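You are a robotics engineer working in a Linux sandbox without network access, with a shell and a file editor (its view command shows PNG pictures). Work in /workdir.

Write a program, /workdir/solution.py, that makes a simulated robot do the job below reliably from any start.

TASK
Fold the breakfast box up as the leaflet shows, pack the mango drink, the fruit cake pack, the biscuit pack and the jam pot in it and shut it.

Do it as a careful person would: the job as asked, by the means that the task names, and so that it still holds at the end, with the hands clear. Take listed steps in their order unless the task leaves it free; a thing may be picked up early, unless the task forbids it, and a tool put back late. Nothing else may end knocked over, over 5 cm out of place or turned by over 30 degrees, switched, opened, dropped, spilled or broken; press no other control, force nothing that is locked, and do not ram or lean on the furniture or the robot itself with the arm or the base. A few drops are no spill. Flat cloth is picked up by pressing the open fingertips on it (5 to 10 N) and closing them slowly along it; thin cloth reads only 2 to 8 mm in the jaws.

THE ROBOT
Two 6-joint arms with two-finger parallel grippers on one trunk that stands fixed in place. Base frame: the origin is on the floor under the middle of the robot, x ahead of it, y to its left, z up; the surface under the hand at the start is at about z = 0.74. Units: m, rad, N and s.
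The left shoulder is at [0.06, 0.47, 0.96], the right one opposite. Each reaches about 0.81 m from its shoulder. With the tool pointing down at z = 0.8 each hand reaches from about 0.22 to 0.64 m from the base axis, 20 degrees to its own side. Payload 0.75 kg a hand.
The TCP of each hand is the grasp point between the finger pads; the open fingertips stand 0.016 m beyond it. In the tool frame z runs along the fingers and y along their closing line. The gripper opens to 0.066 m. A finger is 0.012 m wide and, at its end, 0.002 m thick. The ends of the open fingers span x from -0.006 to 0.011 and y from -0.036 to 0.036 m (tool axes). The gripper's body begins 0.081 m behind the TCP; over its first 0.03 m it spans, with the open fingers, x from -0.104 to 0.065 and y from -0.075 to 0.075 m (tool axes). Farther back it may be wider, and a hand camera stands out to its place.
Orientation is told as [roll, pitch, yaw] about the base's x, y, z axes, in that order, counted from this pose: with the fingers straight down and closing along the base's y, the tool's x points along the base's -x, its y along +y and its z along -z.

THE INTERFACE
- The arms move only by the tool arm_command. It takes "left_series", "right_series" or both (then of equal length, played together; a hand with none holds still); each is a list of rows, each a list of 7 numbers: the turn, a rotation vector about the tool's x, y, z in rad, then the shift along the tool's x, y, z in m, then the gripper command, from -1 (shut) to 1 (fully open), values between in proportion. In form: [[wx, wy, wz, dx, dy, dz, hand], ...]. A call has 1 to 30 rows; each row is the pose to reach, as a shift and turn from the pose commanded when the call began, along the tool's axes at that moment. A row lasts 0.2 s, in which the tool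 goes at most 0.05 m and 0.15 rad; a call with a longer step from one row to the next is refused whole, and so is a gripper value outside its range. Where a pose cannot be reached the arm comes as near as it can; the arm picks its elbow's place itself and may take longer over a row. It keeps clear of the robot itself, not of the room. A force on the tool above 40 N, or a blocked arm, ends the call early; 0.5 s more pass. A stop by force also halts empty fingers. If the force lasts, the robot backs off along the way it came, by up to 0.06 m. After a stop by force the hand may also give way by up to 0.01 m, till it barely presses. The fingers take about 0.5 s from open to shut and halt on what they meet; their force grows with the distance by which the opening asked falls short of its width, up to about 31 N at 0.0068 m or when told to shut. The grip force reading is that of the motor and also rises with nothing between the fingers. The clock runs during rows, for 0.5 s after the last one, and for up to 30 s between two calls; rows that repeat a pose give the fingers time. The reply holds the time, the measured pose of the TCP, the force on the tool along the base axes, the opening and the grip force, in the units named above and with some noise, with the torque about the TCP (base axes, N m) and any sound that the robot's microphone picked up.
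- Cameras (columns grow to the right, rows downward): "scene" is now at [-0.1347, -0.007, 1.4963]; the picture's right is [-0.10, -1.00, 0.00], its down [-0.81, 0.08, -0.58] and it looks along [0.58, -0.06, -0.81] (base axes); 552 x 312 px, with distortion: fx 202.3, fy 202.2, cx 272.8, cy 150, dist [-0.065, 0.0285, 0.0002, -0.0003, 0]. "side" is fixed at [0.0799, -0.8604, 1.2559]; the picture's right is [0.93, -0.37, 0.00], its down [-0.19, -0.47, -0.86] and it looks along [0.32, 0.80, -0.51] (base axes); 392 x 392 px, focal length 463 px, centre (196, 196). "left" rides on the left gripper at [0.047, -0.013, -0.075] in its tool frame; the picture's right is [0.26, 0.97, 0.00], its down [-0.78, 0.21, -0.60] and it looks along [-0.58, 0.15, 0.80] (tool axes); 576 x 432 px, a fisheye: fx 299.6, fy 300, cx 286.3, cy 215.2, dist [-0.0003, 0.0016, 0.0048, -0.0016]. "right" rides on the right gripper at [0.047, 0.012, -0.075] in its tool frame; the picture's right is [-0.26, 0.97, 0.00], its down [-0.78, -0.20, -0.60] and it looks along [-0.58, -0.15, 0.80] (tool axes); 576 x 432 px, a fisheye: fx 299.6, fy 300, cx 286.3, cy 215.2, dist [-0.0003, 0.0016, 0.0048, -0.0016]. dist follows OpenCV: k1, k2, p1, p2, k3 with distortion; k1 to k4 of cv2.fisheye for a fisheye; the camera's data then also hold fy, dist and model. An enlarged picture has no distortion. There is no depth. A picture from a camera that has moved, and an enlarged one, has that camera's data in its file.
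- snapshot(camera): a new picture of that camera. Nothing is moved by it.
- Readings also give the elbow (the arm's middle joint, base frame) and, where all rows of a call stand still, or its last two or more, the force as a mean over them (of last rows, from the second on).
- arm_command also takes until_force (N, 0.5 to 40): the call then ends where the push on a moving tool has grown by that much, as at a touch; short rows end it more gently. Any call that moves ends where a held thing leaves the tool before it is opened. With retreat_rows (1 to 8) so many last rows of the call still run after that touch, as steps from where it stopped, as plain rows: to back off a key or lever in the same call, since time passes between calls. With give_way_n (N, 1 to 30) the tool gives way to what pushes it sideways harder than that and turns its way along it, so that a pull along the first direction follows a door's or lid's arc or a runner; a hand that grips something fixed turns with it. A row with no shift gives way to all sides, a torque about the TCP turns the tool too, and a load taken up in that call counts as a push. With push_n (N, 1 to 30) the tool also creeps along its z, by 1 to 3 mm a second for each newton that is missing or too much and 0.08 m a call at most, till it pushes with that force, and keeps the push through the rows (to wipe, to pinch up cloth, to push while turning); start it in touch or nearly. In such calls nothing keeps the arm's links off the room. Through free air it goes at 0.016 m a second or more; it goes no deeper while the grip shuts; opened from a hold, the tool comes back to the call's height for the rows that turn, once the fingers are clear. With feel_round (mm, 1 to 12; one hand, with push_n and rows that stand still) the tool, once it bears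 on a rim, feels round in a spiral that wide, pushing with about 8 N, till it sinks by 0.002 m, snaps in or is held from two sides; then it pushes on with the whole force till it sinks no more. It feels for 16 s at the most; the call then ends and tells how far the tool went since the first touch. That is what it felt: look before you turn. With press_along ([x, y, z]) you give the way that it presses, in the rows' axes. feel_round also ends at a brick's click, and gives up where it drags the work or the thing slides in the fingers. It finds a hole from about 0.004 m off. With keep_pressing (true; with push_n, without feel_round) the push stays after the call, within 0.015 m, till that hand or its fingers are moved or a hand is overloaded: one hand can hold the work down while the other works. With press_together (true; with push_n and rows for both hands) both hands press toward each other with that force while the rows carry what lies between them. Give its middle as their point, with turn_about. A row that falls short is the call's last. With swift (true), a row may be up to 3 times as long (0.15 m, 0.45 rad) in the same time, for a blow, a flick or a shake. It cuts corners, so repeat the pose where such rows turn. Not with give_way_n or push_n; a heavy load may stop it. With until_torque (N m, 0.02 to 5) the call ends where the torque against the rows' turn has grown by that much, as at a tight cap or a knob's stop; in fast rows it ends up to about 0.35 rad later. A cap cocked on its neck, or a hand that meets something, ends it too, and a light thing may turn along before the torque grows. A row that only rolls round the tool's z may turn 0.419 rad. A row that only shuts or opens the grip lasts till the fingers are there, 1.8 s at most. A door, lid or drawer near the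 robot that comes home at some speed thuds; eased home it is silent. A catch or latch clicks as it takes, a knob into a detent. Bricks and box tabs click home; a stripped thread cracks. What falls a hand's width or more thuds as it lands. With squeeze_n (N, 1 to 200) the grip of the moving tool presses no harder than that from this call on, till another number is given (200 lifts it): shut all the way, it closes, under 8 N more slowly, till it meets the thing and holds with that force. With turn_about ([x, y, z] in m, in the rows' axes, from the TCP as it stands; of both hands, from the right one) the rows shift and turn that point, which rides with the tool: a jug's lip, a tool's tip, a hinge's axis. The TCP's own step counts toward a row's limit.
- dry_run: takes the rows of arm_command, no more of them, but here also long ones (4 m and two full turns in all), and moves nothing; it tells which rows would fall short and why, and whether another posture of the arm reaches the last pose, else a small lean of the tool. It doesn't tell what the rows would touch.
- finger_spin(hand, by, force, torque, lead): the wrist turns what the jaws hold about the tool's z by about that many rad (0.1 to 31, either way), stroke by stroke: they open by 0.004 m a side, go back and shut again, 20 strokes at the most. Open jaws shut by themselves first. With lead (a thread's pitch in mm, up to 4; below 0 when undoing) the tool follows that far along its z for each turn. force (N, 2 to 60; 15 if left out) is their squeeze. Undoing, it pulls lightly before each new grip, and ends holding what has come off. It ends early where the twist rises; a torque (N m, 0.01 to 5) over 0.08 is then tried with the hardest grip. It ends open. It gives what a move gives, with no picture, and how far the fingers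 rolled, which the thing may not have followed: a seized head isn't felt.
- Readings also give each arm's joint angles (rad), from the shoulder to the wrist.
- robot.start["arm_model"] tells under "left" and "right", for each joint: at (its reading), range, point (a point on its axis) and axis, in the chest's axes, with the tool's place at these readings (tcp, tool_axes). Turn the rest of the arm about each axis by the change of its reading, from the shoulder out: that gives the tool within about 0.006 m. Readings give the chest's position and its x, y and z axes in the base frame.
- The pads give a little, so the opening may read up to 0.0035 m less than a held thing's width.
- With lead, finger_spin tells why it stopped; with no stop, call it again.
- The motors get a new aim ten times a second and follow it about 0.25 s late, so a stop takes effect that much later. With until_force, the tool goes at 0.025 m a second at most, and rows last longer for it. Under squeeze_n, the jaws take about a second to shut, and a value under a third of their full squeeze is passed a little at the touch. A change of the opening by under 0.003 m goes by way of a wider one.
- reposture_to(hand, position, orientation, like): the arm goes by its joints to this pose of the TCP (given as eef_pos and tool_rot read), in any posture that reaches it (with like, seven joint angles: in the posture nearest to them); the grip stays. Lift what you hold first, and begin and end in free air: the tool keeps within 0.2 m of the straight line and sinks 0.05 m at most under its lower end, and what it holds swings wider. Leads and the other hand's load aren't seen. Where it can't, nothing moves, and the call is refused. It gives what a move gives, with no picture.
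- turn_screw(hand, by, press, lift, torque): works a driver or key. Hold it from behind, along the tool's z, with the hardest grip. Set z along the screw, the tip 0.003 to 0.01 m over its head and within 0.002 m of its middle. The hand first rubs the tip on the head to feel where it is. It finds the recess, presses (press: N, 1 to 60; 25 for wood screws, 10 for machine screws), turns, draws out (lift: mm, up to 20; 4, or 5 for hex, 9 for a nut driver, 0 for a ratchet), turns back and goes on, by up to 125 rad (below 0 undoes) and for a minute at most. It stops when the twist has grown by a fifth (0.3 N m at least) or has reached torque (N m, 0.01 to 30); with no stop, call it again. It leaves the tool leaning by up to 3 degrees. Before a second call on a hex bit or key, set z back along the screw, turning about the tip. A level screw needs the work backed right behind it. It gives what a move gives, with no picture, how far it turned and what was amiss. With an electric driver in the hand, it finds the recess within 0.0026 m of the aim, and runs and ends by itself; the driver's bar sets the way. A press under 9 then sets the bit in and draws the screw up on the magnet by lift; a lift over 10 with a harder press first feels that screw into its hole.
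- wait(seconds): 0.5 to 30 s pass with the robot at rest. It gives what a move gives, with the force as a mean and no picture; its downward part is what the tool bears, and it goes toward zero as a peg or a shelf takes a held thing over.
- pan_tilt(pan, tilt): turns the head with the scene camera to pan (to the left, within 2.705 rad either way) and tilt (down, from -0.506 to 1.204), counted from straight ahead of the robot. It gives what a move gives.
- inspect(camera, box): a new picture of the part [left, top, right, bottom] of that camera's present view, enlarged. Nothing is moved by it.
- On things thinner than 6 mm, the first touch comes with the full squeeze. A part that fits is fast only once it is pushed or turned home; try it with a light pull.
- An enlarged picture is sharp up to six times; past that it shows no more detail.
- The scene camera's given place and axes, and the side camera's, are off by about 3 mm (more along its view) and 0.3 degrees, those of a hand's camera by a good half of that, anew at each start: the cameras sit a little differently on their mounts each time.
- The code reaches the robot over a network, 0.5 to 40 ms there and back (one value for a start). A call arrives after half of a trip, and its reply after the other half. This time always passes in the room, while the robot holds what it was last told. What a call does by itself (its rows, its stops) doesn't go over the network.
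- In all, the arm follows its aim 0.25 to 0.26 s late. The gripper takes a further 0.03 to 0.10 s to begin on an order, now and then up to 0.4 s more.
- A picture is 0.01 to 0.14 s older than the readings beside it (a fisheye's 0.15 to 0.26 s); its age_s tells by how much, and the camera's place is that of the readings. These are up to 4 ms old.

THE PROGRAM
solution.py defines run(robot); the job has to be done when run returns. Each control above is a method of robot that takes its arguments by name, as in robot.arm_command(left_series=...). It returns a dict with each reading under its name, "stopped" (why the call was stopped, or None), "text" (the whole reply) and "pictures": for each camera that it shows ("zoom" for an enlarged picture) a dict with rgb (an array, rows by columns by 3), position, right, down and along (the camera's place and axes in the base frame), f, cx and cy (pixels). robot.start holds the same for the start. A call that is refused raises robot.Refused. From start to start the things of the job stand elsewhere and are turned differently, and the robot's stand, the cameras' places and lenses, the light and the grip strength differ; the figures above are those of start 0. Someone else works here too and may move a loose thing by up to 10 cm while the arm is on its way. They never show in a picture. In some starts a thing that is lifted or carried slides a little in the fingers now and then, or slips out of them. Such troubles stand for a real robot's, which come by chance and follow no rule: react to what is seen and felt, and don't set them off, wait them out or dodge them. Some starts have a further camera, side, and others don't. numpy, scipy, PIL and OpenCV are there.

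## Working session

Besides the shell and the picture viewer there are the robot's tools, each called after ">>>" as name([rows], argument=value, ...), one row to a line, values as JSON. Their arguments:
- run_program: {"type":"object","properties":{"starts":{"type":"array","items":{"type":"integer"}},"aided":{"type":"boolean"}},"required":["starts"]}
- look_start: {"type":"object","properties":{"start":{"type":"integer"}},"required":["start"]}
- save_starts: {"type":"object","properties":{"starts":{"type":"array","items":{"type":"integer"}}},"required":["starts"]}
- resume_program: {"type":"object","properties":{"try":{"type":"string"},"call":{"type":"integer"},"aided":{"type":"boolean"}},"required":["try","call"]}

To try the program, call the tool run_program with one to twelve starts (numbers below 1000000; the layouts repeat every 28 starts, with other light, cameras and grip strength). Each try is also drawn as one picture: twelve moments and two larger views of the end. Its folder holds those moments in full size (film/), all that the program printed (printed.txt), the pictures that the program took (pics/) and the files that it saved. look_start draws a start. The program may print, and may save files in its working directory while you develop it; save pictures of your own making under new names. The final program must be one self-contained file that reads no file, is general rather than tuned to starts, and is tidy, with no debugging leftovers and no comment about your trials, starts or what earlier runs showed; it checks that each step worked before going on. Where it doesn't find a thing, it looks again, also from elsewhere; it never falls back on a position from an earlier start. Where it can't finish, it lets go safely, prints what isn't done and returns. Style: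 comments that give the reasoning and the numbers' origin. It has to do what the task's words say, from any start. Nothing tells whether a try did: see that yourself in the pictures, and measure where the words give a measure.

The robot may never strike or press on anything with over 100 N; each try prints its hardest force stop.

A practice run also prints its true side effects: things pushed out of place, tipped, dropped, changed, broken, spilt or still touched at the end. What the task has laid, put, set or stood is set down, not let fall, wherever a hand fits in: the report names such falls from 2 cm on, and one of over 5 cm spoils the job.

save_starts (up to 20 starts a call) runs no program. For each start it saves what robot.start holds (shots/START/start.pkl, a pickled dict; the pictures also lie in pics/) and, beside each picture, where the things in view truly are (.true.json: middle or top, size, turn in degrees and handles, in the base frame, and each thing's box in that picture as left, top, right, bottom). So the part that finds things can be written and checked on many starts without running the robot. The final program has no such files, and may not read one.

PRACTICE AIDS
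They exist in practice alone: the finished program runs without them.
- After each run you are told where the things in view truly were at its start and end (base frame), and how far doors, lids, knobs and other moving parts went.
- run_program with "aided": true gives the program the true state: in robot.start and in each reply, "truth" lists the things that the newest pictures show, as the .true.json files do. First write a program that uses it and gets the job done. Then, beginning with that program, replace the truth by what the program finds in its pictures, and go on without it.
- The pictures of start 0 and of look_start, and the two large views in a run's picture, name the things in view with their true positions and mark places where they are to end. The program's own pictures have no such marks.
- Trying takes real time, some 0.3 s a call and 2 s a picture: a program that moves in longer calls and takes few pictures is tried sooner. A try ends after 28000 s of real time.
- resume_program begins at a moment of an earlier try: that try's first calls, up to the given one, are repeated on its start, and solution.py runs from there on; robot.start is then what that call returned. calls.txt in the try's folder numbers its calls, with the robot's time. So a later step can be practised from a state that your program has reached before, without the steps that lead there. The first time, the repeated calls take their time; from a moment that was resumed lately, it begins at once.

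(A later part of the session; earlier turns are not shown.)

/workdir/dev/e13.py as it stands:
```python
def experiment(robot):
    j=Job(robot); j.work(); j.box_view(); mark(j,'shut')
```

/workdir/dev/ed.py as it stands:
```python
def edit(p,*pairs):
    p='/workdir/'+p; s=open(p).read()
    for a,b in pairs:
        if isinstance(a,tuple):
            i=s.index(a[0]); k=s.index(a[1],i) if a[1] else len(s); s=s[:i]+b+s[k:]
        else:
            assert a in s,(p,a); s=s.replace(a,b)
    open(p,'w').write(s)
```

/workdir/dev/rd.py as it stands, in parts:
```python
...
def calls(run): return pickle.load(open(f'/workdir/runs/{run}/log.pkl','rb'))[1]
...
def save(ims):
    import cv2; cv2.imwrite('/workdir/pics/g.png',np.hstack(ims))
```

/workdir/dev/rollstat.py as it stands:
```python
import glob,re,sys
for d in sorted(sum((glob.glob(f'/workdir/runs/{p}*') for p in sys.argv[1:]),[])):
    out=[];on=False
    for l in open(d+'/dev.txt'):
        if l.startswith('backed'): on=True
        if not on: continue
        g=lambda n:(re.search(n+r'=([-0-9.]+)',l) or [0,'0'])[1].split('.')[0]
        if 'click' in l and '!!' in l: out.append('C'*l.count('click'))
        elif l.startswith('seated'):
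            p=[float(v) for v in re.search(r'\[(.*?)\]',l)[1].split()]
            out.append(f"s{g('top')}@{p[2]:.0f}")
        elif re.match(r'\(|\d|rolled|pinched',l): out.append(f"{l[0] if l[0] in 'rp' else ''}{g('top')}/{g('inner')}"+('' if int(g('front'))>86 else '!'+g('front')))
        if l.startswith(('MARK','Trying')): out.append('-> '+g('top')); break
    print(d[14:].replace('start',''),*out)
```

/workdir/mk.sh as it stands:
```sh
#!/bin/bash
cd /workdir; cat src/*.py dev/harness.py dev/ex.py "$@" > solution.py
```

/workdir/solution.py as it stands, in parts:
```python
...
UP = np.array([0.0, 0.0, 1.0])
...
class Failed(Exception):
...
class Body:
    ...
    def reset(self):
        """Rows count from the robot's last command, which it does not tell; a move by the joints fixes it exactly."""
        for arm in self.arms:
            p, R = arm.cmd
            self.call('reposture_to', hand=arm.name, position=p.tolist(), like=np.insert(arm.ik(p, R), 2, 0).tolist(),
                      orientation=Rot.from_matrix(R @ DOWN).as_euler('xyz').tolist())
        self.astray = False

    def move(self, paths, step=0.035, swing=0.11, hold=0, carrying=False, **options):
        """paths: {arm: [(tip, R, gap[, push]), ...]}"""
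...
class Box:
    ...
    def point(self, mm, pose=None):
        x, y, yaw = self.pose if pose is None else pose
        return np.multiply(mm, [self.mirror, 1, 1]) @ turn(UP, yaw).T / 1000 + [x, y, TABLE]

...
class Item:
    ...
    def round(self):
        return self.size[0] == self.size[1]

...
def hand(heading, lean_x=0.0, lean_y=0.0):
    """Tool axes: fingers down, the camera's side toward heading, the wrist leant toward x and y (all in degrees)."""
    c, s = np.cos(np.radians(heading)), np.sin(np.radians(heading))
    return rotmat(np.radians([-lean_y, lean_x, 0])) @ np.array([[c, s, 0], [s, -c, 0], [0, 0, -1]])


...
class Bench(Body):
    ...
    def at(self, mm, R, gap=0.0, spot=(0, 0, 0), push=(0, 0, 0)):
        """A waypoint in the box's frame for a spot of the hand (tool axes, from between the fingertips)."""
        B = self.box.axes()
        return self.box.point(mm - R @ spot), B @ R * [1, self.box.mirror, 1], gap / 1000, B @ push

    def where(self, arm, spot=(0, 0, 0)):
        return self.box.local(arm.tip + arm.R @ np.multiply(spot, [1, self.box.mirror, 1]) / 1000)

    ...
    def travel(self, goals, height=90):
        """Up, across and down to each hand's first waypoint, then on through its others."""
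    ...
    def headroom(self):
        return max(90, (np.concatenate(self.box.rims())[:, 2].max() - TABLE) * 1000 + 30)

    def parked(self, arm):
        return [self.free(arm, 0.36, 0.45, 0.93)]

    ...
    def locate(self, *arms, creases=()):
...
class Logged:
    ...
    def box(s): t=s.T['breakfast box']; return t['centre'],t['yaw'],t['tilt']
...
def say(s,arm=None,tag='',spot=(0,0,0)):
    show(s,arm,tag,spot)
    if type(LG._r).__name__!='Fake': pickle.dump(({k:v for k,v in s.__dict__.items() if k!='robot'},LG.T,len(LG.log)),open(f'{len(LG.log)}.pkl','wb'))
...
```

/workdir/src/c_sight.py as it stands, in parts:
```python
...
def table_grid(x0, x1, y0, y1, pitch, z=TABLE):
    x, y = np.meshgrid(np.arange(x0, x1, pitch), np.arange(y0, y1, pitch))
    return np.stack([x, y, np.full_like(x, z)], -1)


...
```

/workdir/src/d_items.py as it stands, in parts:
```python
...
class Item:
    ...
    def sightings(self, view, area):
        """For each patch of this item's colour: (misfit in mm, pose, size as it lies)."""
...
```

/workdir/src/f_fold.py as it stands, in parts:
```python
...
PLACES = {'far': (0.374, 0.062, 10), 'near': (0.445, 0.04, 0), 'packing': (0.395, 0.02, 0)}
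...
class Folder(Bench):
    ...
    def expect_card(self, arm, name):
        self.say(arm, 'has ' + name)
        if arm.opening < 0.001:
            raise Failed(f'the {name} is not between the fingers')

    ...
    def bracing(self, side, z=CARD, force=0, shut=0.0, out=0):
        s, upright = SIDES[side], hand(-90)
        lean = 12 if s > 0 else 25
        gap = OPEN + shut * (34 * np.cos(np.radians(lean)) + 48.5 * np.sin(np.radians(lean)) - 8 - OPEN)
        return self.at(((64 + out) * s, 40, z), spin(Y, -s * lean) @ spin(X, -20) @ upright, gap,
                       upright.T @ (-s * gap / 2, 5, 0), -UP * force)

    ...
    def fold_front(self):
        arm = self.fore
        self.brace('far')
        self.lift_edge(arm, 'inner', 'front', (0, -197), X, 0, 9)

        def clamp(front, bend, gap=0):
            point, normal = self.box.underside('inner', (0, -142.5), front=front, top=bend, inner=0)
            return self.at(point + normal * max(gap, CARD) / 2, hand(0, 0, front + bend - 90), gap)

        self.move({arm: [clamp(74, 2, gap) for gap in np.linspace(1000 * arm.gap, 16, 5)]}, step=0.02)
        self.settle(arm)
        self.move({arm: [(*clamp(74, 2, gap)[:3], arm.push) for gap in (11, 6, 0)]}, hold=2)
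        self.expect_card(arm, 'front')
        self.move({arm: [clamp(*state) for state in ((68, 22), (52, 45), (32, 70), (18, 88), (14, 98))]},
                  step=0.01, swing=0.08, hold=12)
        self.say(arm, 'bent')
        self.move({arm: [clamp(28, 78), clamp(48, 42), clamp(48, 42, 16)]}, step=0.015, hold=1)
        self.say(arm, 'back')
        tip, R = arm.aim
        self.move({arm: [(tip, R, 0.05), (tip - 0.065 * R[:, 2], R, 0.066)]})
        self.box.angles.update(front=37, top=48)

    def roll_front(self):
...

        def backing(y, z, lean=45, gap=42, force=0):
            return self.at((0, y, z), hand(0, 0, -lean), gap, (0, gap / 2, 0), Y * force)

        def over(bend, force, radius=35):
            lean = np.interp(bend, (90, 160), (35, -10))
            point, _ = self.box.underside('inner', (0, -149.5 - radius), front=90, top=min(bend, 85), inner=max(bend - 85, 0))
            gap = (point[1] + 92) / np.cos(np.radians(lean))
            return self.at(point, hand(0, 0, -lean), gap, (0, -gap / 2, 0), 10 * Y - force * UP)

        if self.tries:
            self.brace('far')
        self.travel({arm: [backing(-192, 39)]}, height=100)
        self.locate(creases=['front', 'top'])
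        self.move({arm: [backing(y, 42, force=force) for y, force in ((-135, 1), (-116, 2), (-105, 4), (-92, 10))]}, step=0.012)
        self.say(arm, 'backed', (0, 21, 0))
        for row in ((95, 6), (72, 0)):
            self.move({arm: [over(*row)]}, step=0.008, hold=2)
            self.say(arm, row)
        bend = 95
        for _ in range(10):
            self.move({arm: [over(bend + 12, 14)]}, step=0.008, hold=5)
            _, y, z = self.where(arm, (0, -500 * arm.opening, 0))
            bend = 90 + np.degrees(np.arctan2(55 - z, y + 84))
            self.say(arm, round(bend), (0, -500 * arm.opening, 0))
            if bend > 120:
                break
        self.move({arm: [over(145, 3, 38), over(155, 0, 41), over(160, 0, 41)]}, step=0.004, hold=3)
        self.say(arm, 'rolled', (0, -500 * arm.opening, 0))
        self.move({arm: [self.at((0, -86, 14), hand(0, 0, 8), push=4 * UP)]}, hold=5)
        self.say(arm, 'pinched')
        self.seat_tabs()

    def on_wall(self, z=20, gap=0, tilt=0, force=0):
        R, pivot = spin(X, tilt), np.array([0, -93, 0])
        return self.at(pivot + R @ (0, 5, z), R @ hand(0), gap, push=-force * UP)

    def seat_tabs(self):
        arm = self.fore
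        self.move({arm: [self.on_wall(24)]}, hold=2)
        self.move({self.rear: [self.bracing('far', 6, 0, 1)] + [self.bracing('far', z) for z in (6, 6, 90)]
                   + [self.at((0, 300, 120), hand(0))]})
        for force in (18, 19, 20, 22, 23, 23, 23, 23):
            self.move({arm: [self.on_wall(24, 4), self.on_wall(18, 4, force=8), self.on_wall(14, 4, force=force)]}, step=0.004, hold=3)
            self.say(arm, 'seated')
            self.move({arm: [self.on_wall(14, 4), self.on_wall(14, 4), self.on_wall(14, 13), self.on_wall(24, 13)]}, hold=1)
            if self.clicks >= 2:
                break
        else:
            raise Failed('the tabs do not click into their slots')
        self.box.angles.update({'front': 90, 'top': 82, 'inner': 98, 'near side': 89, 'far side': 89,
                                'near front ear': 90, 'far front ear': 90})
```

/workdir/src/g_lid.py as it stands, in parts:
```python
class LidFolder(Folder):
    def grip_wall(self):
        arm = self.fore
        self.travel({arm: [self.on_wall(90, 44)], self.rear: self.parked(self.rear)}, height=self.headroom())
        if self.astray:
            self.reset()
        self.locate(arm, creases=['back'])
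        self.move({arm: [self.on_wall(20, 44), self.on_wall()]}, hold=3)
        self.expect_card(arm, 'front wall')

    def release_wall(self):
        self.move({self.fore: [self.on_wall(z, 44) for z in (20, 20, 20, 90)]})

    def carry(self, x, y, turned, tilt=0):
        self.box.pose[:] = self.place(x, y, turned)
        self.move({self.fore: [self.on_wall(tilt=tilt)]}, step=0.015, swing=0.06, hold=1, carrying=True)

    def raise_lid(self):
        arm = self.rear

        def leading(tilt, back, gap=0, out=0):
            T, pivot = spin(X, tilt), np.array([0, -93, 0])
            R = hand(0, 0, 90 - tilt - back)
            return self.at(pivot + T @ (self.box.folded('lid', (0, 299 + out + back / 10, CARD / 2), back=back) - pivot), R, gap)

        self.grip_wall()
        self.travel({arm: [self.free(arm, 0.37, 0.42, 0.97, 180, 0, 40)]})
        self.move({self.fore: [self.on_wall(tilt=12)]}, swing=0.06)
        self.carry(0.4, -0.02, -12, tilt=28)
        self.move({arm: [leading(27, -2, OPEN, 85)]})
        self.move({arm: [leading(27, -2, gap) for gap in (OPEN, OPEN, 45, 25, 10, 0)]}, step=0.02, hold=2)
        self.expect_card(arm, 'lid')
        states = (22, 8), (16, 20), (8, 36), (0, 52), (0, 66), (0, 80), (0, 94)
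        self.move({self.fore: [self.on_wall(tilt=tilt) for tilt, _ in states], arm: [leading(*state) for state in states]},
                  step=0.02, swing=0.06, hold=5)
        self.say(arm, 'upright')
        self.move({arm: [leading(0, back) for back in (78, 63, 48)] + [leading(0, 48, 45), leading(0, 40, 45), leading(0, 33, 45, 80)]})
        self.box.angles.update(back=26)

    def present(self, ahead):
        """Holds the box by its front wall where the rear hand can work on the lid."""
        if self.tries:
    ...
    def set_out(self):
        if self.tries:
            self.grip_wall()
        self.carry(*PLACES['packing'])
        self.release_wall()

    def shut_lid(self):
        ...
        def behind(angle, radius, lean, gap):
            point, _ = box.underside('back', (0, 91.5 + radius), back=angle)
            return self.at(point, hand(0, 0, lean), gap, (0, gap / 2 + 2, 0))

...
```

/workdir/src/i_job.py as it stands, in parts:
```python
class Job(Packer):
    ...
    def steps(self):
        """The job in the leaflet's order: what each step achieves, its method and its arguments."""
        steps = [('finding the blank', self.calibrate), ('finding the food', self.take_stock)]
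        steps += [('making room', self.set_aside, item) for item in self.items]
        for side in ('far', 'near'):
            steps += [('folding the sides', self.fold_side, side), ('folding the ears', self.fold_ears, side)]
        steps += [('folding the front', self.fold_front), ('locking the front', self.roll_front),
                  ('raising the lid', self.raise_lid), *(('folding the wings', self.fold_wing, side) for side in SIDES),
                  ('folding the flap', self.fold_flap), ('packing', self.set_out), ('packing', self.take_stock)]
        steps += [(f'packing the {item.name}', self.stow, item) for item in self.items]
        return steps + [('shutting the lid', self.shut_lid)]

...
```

```bash
cd /workdir && python3 - <<'E'
import sys; sys.path.insert(0,'dev')
from ed import edit
edit('src/g_lid.py',(("    def grip_wall(self):","    def carry("),""),
("""        self.carry(*PLACES['packing'])
        self.release_wall()
""","""        self.carry(*PLACES['packing'])
        self.press_home()
"""))
edit('src/f_fold.py',
("""        self.move({arm: [clamp(*state) for state in ((68, 22), (52, 45), (32, 70), (18, 88), (14, 98))]},
                  step=0.01, swing=0.08, hold=12)
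""","""        snug = arm.opening
        self.move({arm: [clamp(*state) for state in ((68, 22), (52, 45), (32, 70), (18, 88), (12, 98))]}, step=0.01, swing=0.08)
        lost = np.clip(14000 * (arm.opening - snug), 0, 14)
        self.move({arm: [clamp(7, 103 + lost)]}, swing=0.08, hold=12)
"""),
("""        def over(bend, force, radius=35):
            lean = np.interp(bend, (90, 160), (35, -10))
""","""        def over(bend, force, radius=35, backing=10):
            lean = np.interp(bend, (72, 95, 120, 160), (29, 24, 16, -10))
"""),
("""            gap = (point[1] + 92) / np.cos(np.radians(lean))
            return self.at(point, hand(0, 0, -lean), gap, (0, -gap / 2, 0), 10 * Y - force * UP)
""","""            gap = 3.5 * round((point[1] + 92) / np.cos(np.radians(lean)) / 3.5)
            point[1] = gap * np.cos(np.radians(lean)) - 92
            return self.at(point, hand(0, 0, -lean), gap, (0, -gap / 2, 0), backing * Y - force * UP)
"""),
("""        def backing(y, z, lean=45, gap=42, force=0):
            return self.at((0, y, z), hand(0, 0, -lean), gap, (0, gap / 2, 0), Y * force)
""","""        def behind(y, z, force=0):
            return self.at((0, y, z), hand(0, 0, -45), 42, (0, 21, 0), Y * force)
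"""),("[backing(-192, 39)]","[behind(-192, 39)]"),("backing(y, 42, force=force)","behind(y, 42, force)"),
("""        for row in ((95, 6), (72, 0)):
            self.move({arm: [over(*row)]}, step=0.008, hold=2)
            self.say(arm, row)
""","""        self.move({arm: [over(95, 6)]}, step=0.008, hold=2)
        self.say(arm, (95, 6))
        self.move({arm: [over(72, 0, backing=13)]}, step=0.008, hold=2)
        self.say(arm, (72, 0), (0, 500 * arm.opening, 0))
        if self.where(arm, (0, 500 * arm.opening, 0))[1] < -97:
            raise Failed('the front wall has fallen back')
"""),
("""        self.seat_tabs()

""","""        if arm.opening > 0.027:
            raise Failed('the inner wall does not come down')
        self.box.angles.update({'front': 90, 'top': 82, 'inner': 98, 'near side': 89, 'far side': 89,
                                'near front ear': 90, 'far front ear': 90})

"""),
(("    def seat_tabs(self):",None),'''    def grip_wall(self):
        arm = self.fore
        self.travel({arm: [self.on_wall(90, 44)], self.rear: self.parked(self.rear)}, height=self.headroom())
        if self.astray:
            self.reset()
        self.locate(arm, creases=['back'])
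        self.move({arm: [self.on_wall(20, 44), self.on_wall()]}, hold=3)
        self.expect_card(arm, 'front wall')

    def press_home(self):
        arm = self.fore

        def on_top(z, force=0):
            return self.at((0, -87, z), hand(-90, 0, 8), 44, push=-force * UP)

        self.move({arm: [self.on_wall(z, 44) for z in (20, 20, 20, 80)] + [on_top(90)]}, hold=1)
        self.locate(arm, creases=['back'])
        self.move({arm: [on_top(55), on_top(55, 24)]}, hold=12)
        self.say(arm, 'home')
        self.move({arm: [on_top(55), on_top(90)]})
        self.say(arm, 'free')

    def seat_tabs(self):
        arm = self.fore
        if self.tries:
            self.grip_wall()
        else:
            self.move({arm: [self.on_wall(24)]}, hold=2)
            self.move({self.rear: [self.bracing('far', 6, 0, 1)] + [self.bracing('far', z) for z in (6, 6, 90)]
                       + [self.at((0, 300, 120), hand(0))]})
        for force in (18, 20, 22):
            self.move({arm: [self.on_wall(24, 4), self.on_wall(18, 4, force=8), self.on_wall(14, 4, force=force)]}, step=0.004, hold=3)
            self.say(arm, 'seated')
            self.move({arm: [self.on_wall(14, 4), self.on_wall(14, 4), self.on_wall(14, 13), self.on_wall(24, 13)]}, hold=1)
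            if self.clicks >= 2:
                break
        self.press_home()
        if self.clicks < 2:
            raise Failed('the tabs do not click into their slots')
'''))
edit('src/i_job.py',("""('locking the front', self.roll_front),
                  ('raising the lid', self.raise_lid),""","""('rolling the front', self.roll_front),
                  ('locking the front', self.seat_tabs), ('raising the lid', self.raise_lid),
                 """))
E
cat dev/fake.py | head -60; ./mk.sh dev/e13.py; sed -i 's/103 + lost/117/' solution.py; for s in 7 6; do CL=12 python3 dev/fake.py $s >/dev/null; grep -v click /tmp/fake_start$s/dev.txt | sed -n '/MARK fold_ears10/,/MARK set_out/p'| grep -E "clear|hands|Error|Trying|MARK" | cut -c1-100|head -30; done
```

```text
"""fake.py start [run call]: runs solution.py against a robot that simply goes where it is told (reach / step checks only)."""
import sys,os,pickle,json,glob,numpy as np
sys.path[:0]=['/workdir','/workdir/dev']
import solution as S
from scipy.spatial.transform import Rotation as Rot
n=int(sys.argv[1])
from clear import check,report
class Fake:
    class Refused(Exception): pass
    def __init__(s):
        st=pickle.load(open(f'/workdir/shots/{n%28}/start.pkl','rb')); s.pics=st['pictures']
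        T={}
        for f in glob.glob(f'/workdir/shots/{n%28}/pics/*.true.json'):
            t=json.load(open(f))
            for x in (t if isinstance(t,list) else t['things']): T[x['name']]=x
        st['truth']=list(T.values()); s.cmd={a:S.Arm(a,st).cmd for a in('left','right')}
        if len(sys.argv)>3:
            _,log=pickle.load(open(f'/workdir/runs/{sys.argv[2]}/log.pkl','rb')); e=log[int(sys.argv[3])-1]; st=dict(e[2]); s.cmd={a:x['cmd'] for a,x in zip(('left','right'),e[3])}
        s.start=st; s.r=dict(st); s.r['pictures']={}; s.n=0
    def fake(s,j):
        s.cmd={a.name:a.cmd for a in j.arms}; s.r=dict(j.reply)
    def put(s,a,p,R):
        s.cmd[a]=(p,R); s.r[a+'_eef_pos']=list(p); s.r[a+'_tool_rot']=list(Rot.from_matrix(R@S.DOWN).as_euler('xyz'))
    def arm_command(s,**k):
        P={a:[(*s.cmd[a],s.r[a+'_finger_gap'])] for a in s.cmd}
        for a in('left','right'):
            rows=k.get(a+'_series')
            if rows is None: continue
            assert len(rows)<=30; last=np.zeros(7); p,R=s.cmd[a]
            for r in map(np.array,rows):
                if np.linalg.norm(r[3:6]-last[3:6])>.05 or np.linalg.norm(S.rotvec(S.rotmat(last[:3]).T@S.rotmat(r[:3])))>.15: raise s.Refused(f'step {last} {r}')
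                last=r
            P[a]=[(p+R@r[3:6],R@S.rotmat(r[:3]),(r[6]+1)*.033) for r in map(np.array,rows)]
            s.put(a,p+R@r[3:6],R@S.rotmat(r[:3])); s.sq=k.get('squeeze_n',getattr(s,'sq',200)); s.r[a+'_finger_gap']=max((r[6]+1)*.033,{14:.044,5:.044,4.5:.049,200:0}[s.sq]); T=len(rows)*.2+.5
        check(P)
        s.r['time_s']=round(s.r['time_s']+T,1); s.r['heard']='click'; return dict(s.r)
    def reposture_to(s,hand,position,orientation,like=None):
        s.put(hand,np.array(position),Rot.from_euler('xyz',orientation).as_matrix()@S.DOWN); return dict(s.r)
    def snapshot(s,camera): return dict(pictures={camera:s.pics[camera]})
    def inspect(s,camera,box): return dict(pictures={'zoom':s.pics[camera]})
    def wait(s,**k): return dict(s.r)
    pan_tilt=wait
sb=S.search_box
def search(box,*a):
    L=sys._getframe(1).f_locals
    if 'stroke' in L: box.pose[:]+=.8*L['stroke']; return .9
    return sb(box,*a) if sys._getframe(1).f_code.co_name=='find_blank' else .9
S.search_box=search
S.STIFF=S.STIFF*1e9; S.Arm.lead=lambda s,q:0*q
S.fit=lambda *a:(999,.1)
def spot(j,item):
    if item.pose is None: t=S.LG.T.get(item.name,dict(centre=[.6,.29],yaw=0)); item.pose=np.array([*t['centre'][:2],np.radians(t['yaw'])])
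    return True
S.View.bare=lambda *a:0; S.View.doubt=lambda *a:np.zeros(2); S.Folder.expect_card=lambda *a:None; S.Packer.spot=spot; S.Packer.recognise=lambda *a:True
f=Fake(); d=f'/tmp/fake_start{n}'; os.makedirs(d,exist_ok=True); os.chdir(d); S.run(f)
t=open('dev.txt').read().splitlines()
bad=[l for l in t if 'cannot' in l or 'Error' in l or 'Refused' in l or l.startswith('  File')]
print(n,'sim time',f.r['time_s'],'lines',len(t),*[b[-200:] for b in bad],sep=' | ')
report(float(os.environ.get('CL',12)))
MARK fold_ears10 141 216.3  err[ -19.6 -110.8  174.2]
MARK fold_front11 164 256.4  err[ -19.6 -110.8  174.2]
MARK roll_front12 174 275.5  err[ -19.6 -110.8  174.2]
MARK seat_tabs13 185 296.6  err[ -19.6 -110.8  174.2]
MARK raise_lid14 197 323.0  err[ -62.   -50.1 -173.5]
MARK fold_wing15 208 352.9  err[ -30.   -60.1 -175.5]
MARK fold_wing16 219 379.4  err[ -72.   -60.1 -175.5]
MARK fold_flap17 229 399.6  err[ -72.   -60.1 -175.5]
MARK set_out18 236 411.1  err[-67.  -90.1 174.6]
MARK fold_ears10 142 218.2  err[36.5 81.6 11. ]
MARK fold_front11 165 258.3  err[36.5 81.6 11. ]
MARK roll_front12 175 277.4  err[36.5 81.6 11. ]
MARK seat_tabs13 186 298.5  err[36.5 81.6 11. ]
MARK raise_lid14 198 324.9  err[ -5.9 142.3  23.4]
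MARK fold_wing15 209 354.8  err[ 26.1 132.3  21.4]
MARK fold_wing16 220 381.3  err[-15.9 132.3  21.4]
MARK fold_flap17 230 401.5  err[-15.9 132.3  21.4]
MARK set_out18 237 413.0  err[-10.9 102.3  11.4]
```

```bash
cd /workdir && for s in 7 6; do CL=12 python3 dev/fake.py $s; done; cat src/h_pack.py; grep -B12 -A6 "Trying" runs/058_start19/dev.txt | head -24 | sed 's/  */ /g' | cut -c1-110
```

```text
7 | sim time | 547.7 | lines | 388
    send:224<roll_front:977<attempt:1455 hands -5 rrail/lcam
    send:224<roll_front:979<attempt:1455 hands -2 rrail/lcam
    send:224<seat_tabs:1017<attempt:1455 hands 12 rrail/lcam
6 | sim time | 561.9 | lines | 392
    send:224<roll_front:977<attempt:1455 hands -5 rrail/lcam
    send:224<roll_front:979<attempt:1455 hands -2 rrail/lcam
    send:224<seat_tabs:1017<attempt:1455 hands 12 rrail/lcam


# Where the food is looked for: what the two arms can reach, and a little more.
REACHED = (0.15, 0.75, -0.72, 0.72)
# Height of the fingertips over the table while they grip food that lies on it.
GRIP_Z = 8.0
# The edge of the plate that the arms stand on, and the far side of the work place, where the leaflet stands.
PLATE = np.array([(0.2, y, z) for y in np.arange(-0.7, 0.7, 0.01) for z in (0.8, 0.82, 0.845)])
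LEAFLET = np.array([(0.65, y, z) for y in np.arange(-0.22, 0.22, 0.01) for z in np.arange(0.76, 1.0, 0.02)])


def elbow_room(tip, R, gap, points):
    """The least distance in mm of these points from the hand: its rail, bracket, camera and fingers."""
    g = 500 * gap
    parts = [(-35, 35, -75, 75, -127, -97), (-106, -30, -25, 25, -141, -91), (27, 63, -33, 33, -111, -76)]
    for width, thickness, start, end in ((6, 4, -16, 0), (11, 11, -41, -16), (20, 28, -97, -41)):
        parts += [(-width, width, g, g + thickness, start, end), (-width, width, -g - thickness, -g, start, end)]
    low, high = np.reshape(parts, (-1, 3, 2)).transpose(2, 0, 1)
    mm = ((points - tip) @ R * 1000)[:, None]
    outside = np.maximum(low - mm, mm - high)
    return (np.linalg.norm(np.maximum(outside, 0), axis=-1) + np.minimum(outside.max(-1), 0)).min(initial=50)


class Packer(LidFolder):
    def recognise(self, item, view, radius, limit):
        x, y, _ = item.pose
        found = item.sightings(view, (x - radius, x + radius, y - radius, y + radius))
        self.note(item, found)
        if found and found[0][0] < limit:
            item.misfit, item.pose, item.size = found[0][0], np.array(found[0][1]), found[0][2]
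            return True
        return False

    def lies_still(self, item, arm):
        """Whether the hand's camera finds the item about where it was thought to be."""
        misfit, pose, size = item.misfit, item.pose, item.size
        if not self.recognise(item, self.hand_view(arm), 0.13, 12):
            raise Failed(f'the {item.name} is not under the hand')
        turned = 0 if item.round() else (item.pose[2] - pose[2] + np.pi / 2) % np.pi - np.pi / 2
        item.pose[2] = pose[2] + turned
        still = np.linalg.norm(item.pose[:2] - pose[:2]) < 0.016 and abs(turned) < 0.25
        # Glare on the wrapper takes a part off the coloured patch; the earlier estimate is then the better one.
        if still and item.misfit > max(5, misfit):
            item.misfit, item.pose, item.size = misfit, pose, size
        return still

    def spot(self, item):
        """Looks for the item in the head's picture, then closely at each likely place."""
        for _, pose, _ in item.sightings(self.scene, REACHED)[:4:2]:
            item.pose = np.array(pose)
            if self.recognise(item, self.head_view(block(200, 300, 40) / 1000 + [*pose[:2], TABLE]), 0.12, 7.5):
                return True
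        return False

    def survey(self, items):
        """Finds these items; the arms make way, and at last their own cameras search, if one is hidden."""
        missing = list(items)
        for place in (None, (0.33, 0.13, 1.03), (0.3, 0.45, 1.0), (0.45, 0.62, 1.0)):
            if place:
                self.travel({arm: [self.free(arm, *place)] for arm in self.arms}, height=self.headroom())
            self.look_around()
            missing = [item for item in missing if not self.spot(item)]
            if not missing:
                return
        for place in ((x, y, 0.95) for y in (0.55, 0.35, 0.15) for x in (0.28, 0.44)):
            self.move({arm: [self.free(arm, *place)] for arm in self.arms}, hold=2)
            for arm in self.arms:
                view = self.hand_view(arm)
                for item in list(missing):
                    item.pose = np.array([arm.tip[0] + 0.1, arm.tip[1], 0])
                    if self.recognise(item, view, 0.22, 9):
                        missing.remove(item)
            if not missing:
                return
        raise Failed(f'the {missing[0].name} is nowhere to be seen')

    def inside(self, item):
        return abs(self.box.local([*item.pose[:2], TABLE])).max() < 90

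    def obstacles(self, item):
        return np.concatenate(self.box.rims() + [other.outline() for other in self.items if other is not item])

    def gripping(self, pose, z, gap, flip, pitch, lean=0):
        """A waypoint over food at this pose, with the fingers closing across it."""
        R = hand(np.degrees(pose[2]) + flip) @ spin(X, lean) @ spin(Y, pitch)
        return np.array([*pose[:2], TABLE + z / 1000]), R, gap / 1000

    def plan_grip(self, item, goals, z):
        """Chooses the arm, how it takes the item and the goal, for most room and reach at both ends."""
        points, width = np.r_[self.obstacles(item), PLATE, LEAFLET], item.size[1]

        def ease(arm, pose, z, *style):
            low, high = (self.gripping(pose, height, *style) for height in (z, 175))
            near = points[np.linalg.norm(points - low[0], axis=1) < 0.2]
            return min(elbow_room(*low, near) + 3, 50 * arm.margin(*low[:2]), 50 * arm.margin(*high[:2]))

        options = []
        for arm in self.arms:
            for pitch in (0, -10, 10, -20, 20, -30, 30):
                take = max((min(ease(arm, item.pose, GRIP_Z, gap, flip, pitch, lean), 0.6 * (gap - width))
                            - abs(lean) / 4, gap, flip, pitch, lean)
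                           for flip in range(0, 360, 30 if item.round() else 180)
                           for gap in (OPEN, width + 8) for lean in (0, -10, 10))
                put = max((min(ease(arm, goal, z, width + 8, flip, pitch), 12), -k, flip)
                          for k, goal in enumerate(goals) for flip in (0, 180))
                options.append((min(take[0], put[0]) + 0.2 * (take[0] + put[0]) - abs(pitch) / 10,
                                (arm, take[1:], goals[-put[1]], (put[2], pitch))))
        score, plan = max(options, key=lambda option: option[0])
        self.note('plan', (round(float(score), 1), plan[0].name, plan[1], plan[3]))
        return plan

    def take(self, item, goals, z):
        """Grips the item once the hand's camera has seen it lie still under the fingers; returns the plan."""
        looks = []
        for _ in range(8):
            if not any(looks[-1:]):
                plan = arm, (gap, *style), _, _ = self.plan_grip(item, goals, z)
            inside = self.inside(item)
            hover = self.gripping(item.pose, 66 if inside else item.size[2] + 25, OPEN, *style)
            near = np.linalg.norm(hover[0] - arm.tip) < 0.03
            if near:
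                self.move({arm: [hover]}, hold=1)
            else:
                self.travel({arm: [hover] * 2, self.other(arm): self.parked(self.other(arm))}, height=self.headroom())
            looks.append(self.lies_still(item, arm))
            if looks[-2:] == [True, True]:
                break
        else:
            raise Failed(f'the {item.name} does not lie still')
        try:
            heights = max(item.size[2] + 12, 62 * inside), GRIP_Z + CARD * inside
            self.move({arm: [self.gripping(item.pose, height, gap, *style) for height in heights]}, step=0.012, until_force=22)
        except OutOfReach:
            if arm.tip[2] > TABLE + (item.size[2] - 9) / 1000:
                raise
        self.move({arm: [(*arm.aim, 0.0)]}, hold=5, squeeze_n=item.squeeze)
        self.say(arm, 'gripped')
        if not -8 < 1000 * arm.opening - item.size[1] < 4:
            raise Failed(f'the {item.name} is not rightly in the fingers')
        return plan

    def headway(self, item, tip, R, points):
        """The least height of the fingertips that takes the item over these points, even if it slides down to them."""
        length, width, height = np.divide(item.size, 1000)
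        points = points[np.linalg.norm((points - tip)[:, :2], axis=1) < 0.2]
        across = unit(R[:, 1] * [1, 1, 0])
        under = (abs((points - tip) @ np.c_[np.cross(UP, across), across]) < [length / 2 + 0.02, width / 2 + 0.015]).all(1)
        z = points[under, 2].max(initial=TABLE) + height + 0.008
        while elbow_room([*tip[:2], z], R, width, np.r_[points, PLATE]) < 6:
            z += 0.01
        return z

    def route(self, arm, item, end, R):
        """Waypoints that carry the item to above end: as low as the things on the way allow, with one rise and one descent."""
        start, points = arm.aim[0], self.obstacles(item)
        shares = np.linspace(0, 1, max(int(np.linalg.norm(end - start) / 0.025) + 2, 10))
        poses = list(zip(start + np.outer(shares, end - start), arm.turning(arm.aim, (end, R), np.minimum(3 * shares, 1))))
        z = np.pad([self.headway(item, *pose, points) for pose in poses], 1, 'edge')
        z = np.minimum(np.maximum.accumulate(z)[2:], np.maximum.accumulate(z[::-1])[:1:-1])
        return [(np.array([*tip[:2], height]), axes, 0.0) for (tip, axes), height in zip(poses, z)]

    def convey(self, item, goals, floor=0):
        """Picks the item up and sets it down at one of the goals, on a floor so many mm over the table."""
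        arm, _, goal, style = self.take(item, goals, GRIP_Z + floor)
        width, origin = arm.opening, arm.aim
        end, R, _ = self.gripping(goal, 1000 * (origin[0][2] - TABLE) + floor - CARD * self.inside(item), 0, *style)

        def bring(*pose):
            path = self.route(arm, item, *pose)
            for leg, step in ((path[:1], 0.012), (path[1:], 0.028), ([(*pose, 0.0)], 0.012)):
                self.move({arm: leg}, step=step, carrying=True)
                if arm.opening < width - 0.008:
                    raise Failed(f'the {item.name} has slipped out')

        try:
            bring(end, R)
        except Failed:
            # What is still in the fingers is put back, not dropped.
            self.call('wait', seconds=1.5)
            if arm.opening > 0.02:
                bring(*origin)
            raise
        self.say(arm, 'put')
        item.pose, item.misfit, short = goal, 0, arm.tip[2] - end[2]
        self.move({arm: [(*arm.aim, min(width + 0.011, OPEN / 1000))]}, hold=2, squeeze_n=200)
        self.move({arm: [self.raised(arm, 75)] * 2}, step=0.02)
        self.lies_still(item, arm)
        if short > 0.02:
            raise Failed(f'the {item.name} has not come down')

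    def slot(self, item):
        """The item's place in the box: the jam and the biscuits toward the right arm, the others lengthwise beside them."""
        x, yaw, ys = {'jam pot': (-42, 90, (57, -44)), 'biscuit pack': (38, 0, (49, -41)),
                      'mango drink': (-42, 90, (-17, 32)), 'fruit cake pack': (38, 90, (-22, 33))}[item.name]
        return np.array([*self.box.point((x, ys[self.fore is self.right], 0))[:2], self.box.pose[2] + np.radians(yaw)])

    def take_stock(self):
        self.park()
        self.survey(self.items)
        self.locate(creases=['back'] if self.box.angles['back'] else [])

    def stow(self, item):
        self.locate(creases=['back'])
        if (abs(self.place(*PLACES['packing']) - self.box.pose) > [0.035, 0.05, 0.25]).any():
            self.grip_wall()
            self.carry(*PLACES['packing'])
            self.release_wall()
            self.take_stock()
        self.park()
        self.survey([item])
        self.convey(item, [self.slot(item)], CARD)
        self.locate(creases=['back'])
        # Clear of where the wings and the flap come down.
        x, y, _ = self.box.local(item.outline()).T
        self.note('lies', np.round([abs(x).max(), y.min(), y.max()]))
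        if abs(x).max() > 92 or y.min() < -82 or y.max() > 95:
            raise Failed(f'the {item.name} is in the way of the lid')
 see jam p 1.6 [ 400. -431. 308.] err [5. 5.] -79 tilt 0
 see jam p 1.5 [ 400. -430. 308.] err [5. 6.] -78 tilt 0
gripped 289 506.6 r [-10.3 453. 4.6] F [1. 2. 1.] 40.8 front=89.5 top=79.7 inner=99.4? back=25.9 flap=59.3 sid
put 293 517.9 r [-40.1 59.7 7.3] F [-2. -3. 3.] 40.8 front=89.5 top=79.7 inner=99.4 back=25.3 flap=59.3? sideR
 see jam p 2.4 [434. -44. -8.] err [1. 4.] -83 tilt 0
 located (221, 0.013)
 lies [61. 41. 84.]
MARK stow19 297 520.8 front=89.5? top=79.7 inner=99.4 back=23.0 lid=-1.2 flap=59.3? sideR=88.7 sideL=88.7 earB
 located (220, 0.014)
 see biscu 2.5 [ 568. -427. 244.] err [1. 8.] 0 tilt 0
 plan (9.6, 'right', (66.0, 180, -10, 0), (180, -10))
 see biscu 18.6 [ 584. -410. -50.] err [17. 25.] 66 tilt 0
Trying again: the biscuit pack is not under the hand.
 located (231, 0.015)
 see biscu 2.5 [ 568. -427. 244.] err [1. 8.] 0 tilt 0
 plan (9.6, 'right', (66.0, 180, 10, 0), (0, 10))
 see biscu 3.4 [ 572. -431. 242.] err [5. 4.] -2 tilt 0
 see biscu 4.2 [ 573. -432. 241.] err [6. 3.] -3 tilt 0
gripped 321 558.8 r [-188.1 445.7 3.6] F [-1. -0. 4.] 45.2 front=89.5 top=79.7 inner=99.4 back=23.0 lid=-1.2 f
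--
 see fruit 2.2 [523. 370. 180.] err [0. 3.] 0 tilt 0
 plan (6.7, 'left', (66.0, 0, 0, 0), (180, 0))
 see fruit 2.4 [521. 371. -0.] err [-2. 4.] 0 tilt 0
 see fruit 2.0 [522. 371. 180.] err [-1. 4.] 0 tilt 0
```

```bash
cd /workdir && sed -i 's/            self.release_wall()/            self.press_home()/' src/h_pack.py && sed -n '975,980p' solution.py | cut -c1-120; cat dev/clear.py | head -40; cat > /tmp/c.py <<'E'
import sys; sys.path.insert(0,'dev')
from rd import *
import cv2
L=calls('058_start19')
ims=[]
for k in range(298,322):
    n,a,r,_=L[k-1]
    if n=='snapshot' and a['camera']!='scene': print(k); ims.append(cv2.resize(np.asarray(r['pictures'][a['camera']]['rgb'])[...,::-1],(480,360)))
save(ims[:2])
E
python3 /tmp/c.py
```

```text
            if bend > 120:
                break
        self.move({arm: [over(145, 3, 38), over(155, 0, 41), over(160, 0, 41)]}, step=0.004, hold=3)
        self.say(arm, 'rolled', (0, -500 * arm.opening, 0))
        self.move({arm: [self.at((0, -86, 14), hand(0, 0, 8), push=4 * UP)]}, hold=5)
        self.say(arm, 'pinched')
"""clearances (mm) of the hands in a dry run, by calling line"""
import sys,numpy as np,itertools,solution as S
def boxes(a,gap):
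    c=-13 if a=='left' else 13; g=gap*500
    B={'rail':(-35,35,-75,75,-111,-81),'bracket':(-104,-30,-25,25,-125,-75),'cam':(29,65,c-20,c+20,-95,-60),'wrist':(-30,30,-40,40,-220,-111)}
    for k,(z0,z1,w,t) in enumerate(((0,16,6,4),(-25,0,11,11),(-50,-25,16,19),(-81,-50,20,28))):
        B[f'f{k}+']=(2-w,2+w,g,g+t,z0,z1); B[f'f{k}-']=(2-w,2+w,-g-t,-g,z0,z1)
    return list(B),np.array(list(B.values()),float).reshape(-1,3,2)/1000
U=np.array([u for u in itertools.product(np.linspace(0,1,5),repeat=3) if sum(x in(0,1) for x in u)>=2])
worst={}; arms={}
def note(kind,d,what):
    f=sys._getframe(); L=[]
    while f:
        if f.f_code.co_filename.endswith('solution.py') and f.f_code.co_name not in('g','call','move','run'): L.append(f"{f.f_code.co_name}:{f.f_lineno}" if f.f_code.co_name!='experiment' else '')
        f=f.f_back
    k=('<'.join(L[:3]),kind)
    if d<worst.get(k,(1e9,))[0]: worst[k]=(d,what)
def check(P):
    for i in range(max(map(len,P.values()))):
        H={}
        for a,L in P.items():
            p,R,g=L[min(i,len(L)-1)]; N,B=boxes(a,g); pts=(B[:,None,:,0]+U*(B[:,None,:,1]-B[:,None,:,0]))@R.T+p; H[a]=N,B,p,R,pts
            if len(L)>1:
                A=arms.setdefault(a,S.Arm(a,{a+'_eef_pos':p,a+'_tool_rot':[0,0,0],a+'_contact_force':0,a+'_finger_gap':0})); q=A.ik(p,R); m=np.minimum(q-S.Q_LOW,S.Q_HIGH-q); note('reach',m.min()*250,f'q{m.argmin()+1}={q[m.argmin()]:.2f}')
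                d=np.maximum(pts[...,0]-.185,pts[...,2]-.833).min(1); note('plate',d.min()*1000-12,a[0]+N[d.argmin()])
                d=np.maximum(np.maximum(.61+.15*(pts[...,2]-.74)-pts[...,0],pts[...,2]-1.0),abs(pts[...,1])-.24).min(1); note('leaflet',d.min()*1000,a[0]+N[d.argmin()])
                d=pts[:4,:,2].min(1)-.74; note('table',d.min()*1000,a[0]+N[d.argmin()])
        for a,b in (('left','right'),('right','left')):
            N,B,p,R,_=H[a]; q=((H[b][4]-p)@R)[:,:,None]; e=np.maximum(B[:,:,0]-q,q-B[:,:,1]); d=(np.linalg.norm(np.maximum(e,0),axis=-1)+np.minimum(e.max(-1),0)).min(1)
            j,k=np.unravel_index(d.argmin(),d.shape); note('hands',d.min()*1000,f'{b[0]}{H[b][0][j]}/{a[0]}{N[k]}')
def report(lim):
    for (w,kind),(d,what) in worst.items():
        if d<lim: print('   ',w,kind,round(d),what)
LOW=[]
_check=check
def check(P):
    _check(P)
    f=sys._getframe(); L=[]
    while f: L.append(f.f_code.co_name); f=f.f_back
    if {'pack','slide','make_room','calibrate'}&set(L): return
304
317
319
```

View /workdir/pics/g.png

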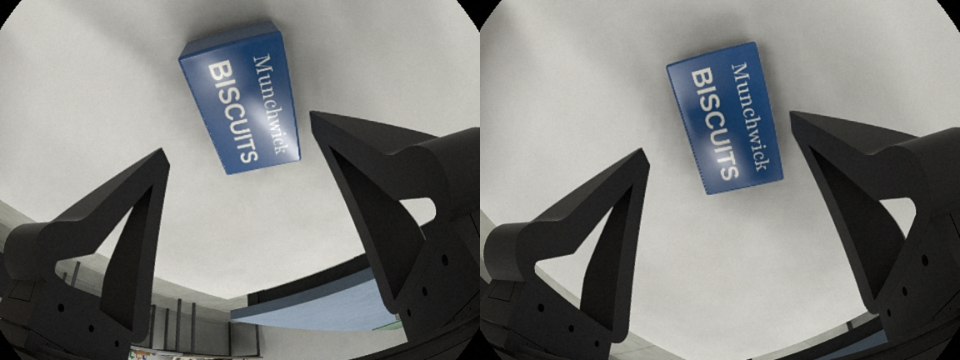

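```bash
cd /workdir && cat src/d_items.py; cat dev/items_eval.py; head -c 1500 dev/items_set.py
```

```text
def block(length, width, height):
    return np.array([(x * length / 2, y * width / 2, z * height) for x in (-1, 1) for y in (-1, 1) for z in (0, 1)])


def pack_shapes(length, width, height):
    return [(size, block(*size)) for size in ((length, width, height), (length, height, width))]


def pot_shapes(across, height, lid):
    ring = [(across / 2 * np.cos(a), across / 2 * np.sin(a)) for a in np.radians(np.arange(0, 360, 15))]
    return [((across, across, height), np.array([(x, y, z) for x, y in ring for z in (height - lid, height)])),
            ((height, across, across),
             np.array([(x, y, z + across / 2) for y, z in ring for x in (height / 2 - lid, height / 2)]))]


COMPASS = np.array([(np.cos(a), np.sin(a)) for a in np.radians(np.arange(0, 360, 10))])


class Item:
    def __init__(self, name, shapes, colour, squeeze):
        self.name, self.shapes, self.colour, self.squeeze = name, shapes, colour, squeeze
        self.size = shapes[0][0]
        self.pose, self.misfit = None, np.inf

    def round(self):
        return self.size[0] == self.size[1]

    def outline(self):
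        """Points along the upper rim and halfway down, in the base frame."""
        rim = COMPASS * self.size[0] / 2 if self.round() else dotted(block(*self.size)[[0, 2, 6, 4], :2].tolist())[0]
        points = np.concatenate([np.c_[rim, np.full(len(rim), share * self.size[2])] for share in (0.5, 1)])
        return points @ turn(UP, self.pose[2]).T / 1000 + [*self.pose[:2], TABLE]

    def sightings(self, view, area):
        """For each patch of this item's colour: (misfit in mm, pose, size as it lies)."""
        grid = table_grid(*area, 0.001)
        uv = view.project(grid)
        red, yellow, light = (sample(image, uv) for image in (view.red, view.yellow, view.rgb.max(0)))
        mask = (self.colour(red, yellow) & (light > 0.2)).astype(np.uint8)
        mask = cv2.morphologyEx(mask, cv2.MORPH_OPEN, np.ones((3, 3), np.uint8))
        count, labels = cv2.connectedComponents(cv2.dilate(mask, np.ones((9, 9), np.uint8)))
        hidden = cv2.dilate(cv2.erode(((light < 0.36) & (labels == 0)).astype(np.uint8), np.ones((5, 5), np.uint8)),
                            np.ones((19, 19), np.uint8))
        found = []
        for k in range(1, count):
            patch = (labels == k) & (mask > 0)
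            if not 300 < patch.sum() < 30000:
                continue
            points = grid[patch][:, :2]
            reach = points @ COMPASS.T
            extent, cut = reach.max(0), hidden[patch][reach.argmax(0)] > 0
            pixel = 1000 * np.linalg.norm(grid[patch].mean(0) - view.pose()[0]) / view.picture['f']
            for order, (size, shape) in enumerate(self.shapes):
                def misfit(pose):
                    corners = shape @ turn(UP, pose[2]).T / 1000 + [*pose[:2], TABLE]
                    over = ((view.shadow(corners) @ COMPASS.T).max(0) - extent) * 1000 + pose[3] * pixel
                    return np.r_[np.where(cut & (over > 0), 0.1 * over, over), 4 * (pose[3] - 1.3)]

                best = min((least_squares(misfit, [*points.mean(0), yaw, 1], x_scale=[0.01, 0.01, 0.3, 1], ftol=1e-4)
                            for yaw in np.arange(0, 6.2, 1.05)), key=lambda result: result.cost)
                found.append((np.sqrt(np.mean(best.fun ** 2)) + 0.7 * order + 4 * cut.mean(), tuple(best.x[:3]), size))
        return sorted(found)


def orange(red, yellow):
    return (red > 0.3) & (yellow > 0.52) & (red > 0.31 * yellow)


def wine(red, yellow):
    return (red > 0.3) & (yellow < 0.6 * red)


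def blue(red, yellow):
    return (red < -0.16) & (yellow < -0.16)


def gold(red, yellow):
    return (yellow > 0.45) & (abs(red) < 0.12 + 0.14 * yellow)


def breakfast():
    return [Item('jam pot', pot_shapes(43, 35, 8), gold, 14),
            Item('biscuit pack', pack_shapes(75, 45, 26), blue, 5),
            Item('mango drink', pack_shapes(84, 46, 33), orange, 14),
            Item('fruit cake pack', pack_shapes(80, 50, 32), wine, 4.5)]
import sys; sys.path.insert(0,'/workdir/dev'); from rd import *
S=mod(None); D=pickle.load(open('/tmp/items.pkl','rb')); R=[]
for e in D:
    arm=None
    if e['cam']!='zoom': arm=S.Arm(e['cam'],e['last']); arm.offset=e['offset']
    v=S.View(e['pic'],e['mount'],arm); it=S.breakfast()[e['i']]; x,y=e['c']
    f=it.sightings(v,(x-.12,x+.12,y-.12,y+.12))
    if not f: print('none',e['run'],e['k']); continue
    c,p,size=f[0]; it.pose=np.array(p); it.size=size
    d=np.linalg.norm(np.subtract(p[:2],e['c']))*1000; a=0 if e['i']==0 else abs((np.degrees(p[2])-e['yaw']+90)%180-90)
    R.append((e['cam']=='zoom',e['i'],c,d,a))
    if c>5.5 or d>7 or a>4 or size!=it.shapes[0][0]: print(e['run'],e['k'],e['cam'],it.name,round(c,1),round(d),round(a),size)
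R=np.array(R)
for z in (1,0):
    for i in range(4):
        m=R[(R[:,0]==z)&(R[:,1]==i)][:,2:]; print(z,i,len(m),'mean',m.mean(0),'max',m.max(0))
"""collects (view,item index,truth pose,kind) from aided runs"""
import sys,glob,os; sys.path.insert(0,'/workdir/dev'); from rd import *
out=[]
for d in sorted(glob.glob('/workdir/runs/05[3-9]*')):
    run=os.path.basename(d); S=mod(run); L=calls(run); j=state(S,run,'calibrate1')
    off=j.box.pose[:2]-S.true_pose(L[22][2]['truth'])[:2] if L[22][2].get('truth') else np.zeros(2)
    for k,(n,a,r,_) in enumerate(L,1):
        if k<24 or n not in('snapshot','inspect'): continue
        (cam,pic),=r['pictures'].items()
        if cam=='scene': continue
        T={t['name']:t for t in r.get('truth',[])}
        for i,it in enumerate(j.items):
            t=T.get(it.name)
            if not t: continue
            c=np.array(t['centre']); last=next(e[2] for e in L[k-1::-1] if 'left_eef_pos' in e[2])
            if cam=='zoom':
                if L[k-2][0] not in('snapshot','inspect'): continue
                v=S.View(pic,j.mounts['scene']); uv=v.project(c[None])[0]
                if np.abs(uv/v.shape[::-1]-.5).max()>.1: continue
            elif np.linalg.norm(np.array(last[cam+'_eef_pos'])[:2]-c[:2])>.04: continue
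            out.append(dict(run=run,k=k,cam=cam,pic=pic,mount=j.mounts['scene' if cam=='zoom' else cam],offset=None if cam=='zoom' else getattr(j,cam).offset,last={q:w for q,w in last.items() if q not in('pictures','truth')},i=i,c=c[:2]+off,yaw=t['yaw']))
pickle.dump(out,open('/tmp/items.pkl','wb')); print(len(out))
```

```bash
cd /workdir && sed -i "s#glob.glob('/workdir/runs/05\[3-9\]\*')#glob.glob('/workdir/runs/05[358]*')+glob.glob('/workdir/runs/061*')#" dev/items_set.py && python3 dev/items_set.py && python3 - <<'E'
import sys; sys.path.insert(0,'dev')
from ed import edit
edit('src/d_items.py',(("        count, labels = cv2.connectedComponents(","            points = grid[patch]"),'''        dark = ((light < 0.36) & (grown(mask, 9) == 0)).astype(np.uint8)
        hidden = grown(cv2.erode(dark, np.ones((5, 5), np.uint8)), 19)
        patches = {}
        for bridge in (9, 39):
            count, labels = cv2.connectedComponents(grown(mask, bridge))
            patches.update((patch.sum(), patch) for patch in (labels * mask == k for k in range(1, count)))
        found = []
        for area, patch in patches.items():
            if not 300 < area < 30000:
                continue
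'''),("COMPASS = np.array","""def grown(mask, pixels):
    return cv2.dilate(mask, np.ones((pixels, pixels), np.uint8))


COMPASS = np.array"""),("def sightings(self, view, area):","def sightings(self, view, bounds):"),("table_grid(*area, 0.001)","table_grid(*bounds, 0.001)"))
E
./mk.sh dev/e13.py; time python3 dev/items_eval.py | tail -42
```

```text
1175
058_start23 267 right jam pot 4.9 9 0 (35, 43, 43)
058_start25 266 right jam pot 1.6 8 0 (43, 43, 35)
058_start25 285 right biscuit pack 4.1 8 0 (75, 45, 26)
058_start7 296 right biscuit pack 3.6 8 0 (75, 45, 26)
058_start7 315 left mango drink 5.2 8 2 (84, 46, 33)
none 061_start30 383
none 061_start30 383
none 061_start31 380
061_start33 33 right jam pot 1.4 8 0 (43, 43, 35)
061_start33 35 right jam pot 1.3 8 0 (43, 43, 35)
061_start33 44 right jam pot 1.1 8 0 (43, 43, 35)
061_start33 58 right biscuit pack 1.8 8 1 (75, 45, 26)
061_start33 259 zoom jam pot 1.6 7 0 (43, 43, 35)
061_start33 267 zoom jam pot 1.6 7 0 (43, 43, 35)
061_start33 269 right jam pot 1.6 8 0 (43, 43, 35)
061_start33 271 right jam pot 1.3 9 0 (43, 43, 35)
061_start33 287 right biscuit pack 2.2 8 1 (75, 45, 26)
061_start33 289 right biscuit pack 1.8 8 1 (75, 45, 26)
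061_start36 28 zoom mango drink 2.9 8 1 (84, 46, 33)
061_start36 29 zoom fruit cake pack 2.4 7 1 (80, 50, 32)
061_start36 32 right jam pot 1.8 7 0 (43, 43, 35)
061_start36 34 right jam pot 1.8 7 0 (43, 43, 35)
061_start36 43 right jam pot 1.6 10 0 (43, 43, 35)
061_start36 45 right biscuit pack 3.1 8 0 (75, 45, 26)
061_start36 47 right biscuit pack 3.4 9 0 (75, 45, 26)
061_start36 55 right biscuit pack 2.2 10 0 (75, 45, 26)
061_start37 272 right biscuit pack 8.0 9 11 (75, 45, 26)
061_start37 274 right biscuit pack 8.0 9 11 (75, 45, 26)
061_start39 45 right biscuit pack 7.3 9 10 (75, 45, 26)
061_start39 47 right biscuit pack 7.6 9 10 (75, 45, 26)
061_start39 271 right jam pot 4.2 10 0 (35, 43, 43)
061_start39 303 right biscuit pack 3.7 9 0 (75, 45, 26)
061_start39 322 left mango drink 6.0 8 2 (84, 46, 33)
061_start40 46 right biscuit pack 3.5 26 4 (75, 45, 26)
1 0 129 mean [1.6 4.  0. ] max [1.7 8.3 0. ]
1 1 132 mean [2.8 3.2 0.7] max [5.1 7.6 4. ]
1 2 132 mean [3.1 3.2 0.6] max [ 6.6  7.5 12. ]
1 3 130 mean [2.4 3.1 0.5] max [3.2 7.7 1.5]
0 0 160 mean [2.  3.2 0. ] max [ 4.9 10.4  0. ]
0 1 183 mean [3.2 3.7 1. ] max [ 8.3 25.6 11.8]
0 2 152 mean [3.5 3.3 0.7] max [9.3 8.7 6.8]
0 3 153 mean [3.  2.9 0.5] max [5.9 6.9 4.2]
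real	1m34.843s
user	1m33.822s
sys	0m1.692s
```

```bash
cd /workdir
python3 dev/items_eval.py | grep -c "058_start19"; cp -r src keep/src_063
```

```text
2
```

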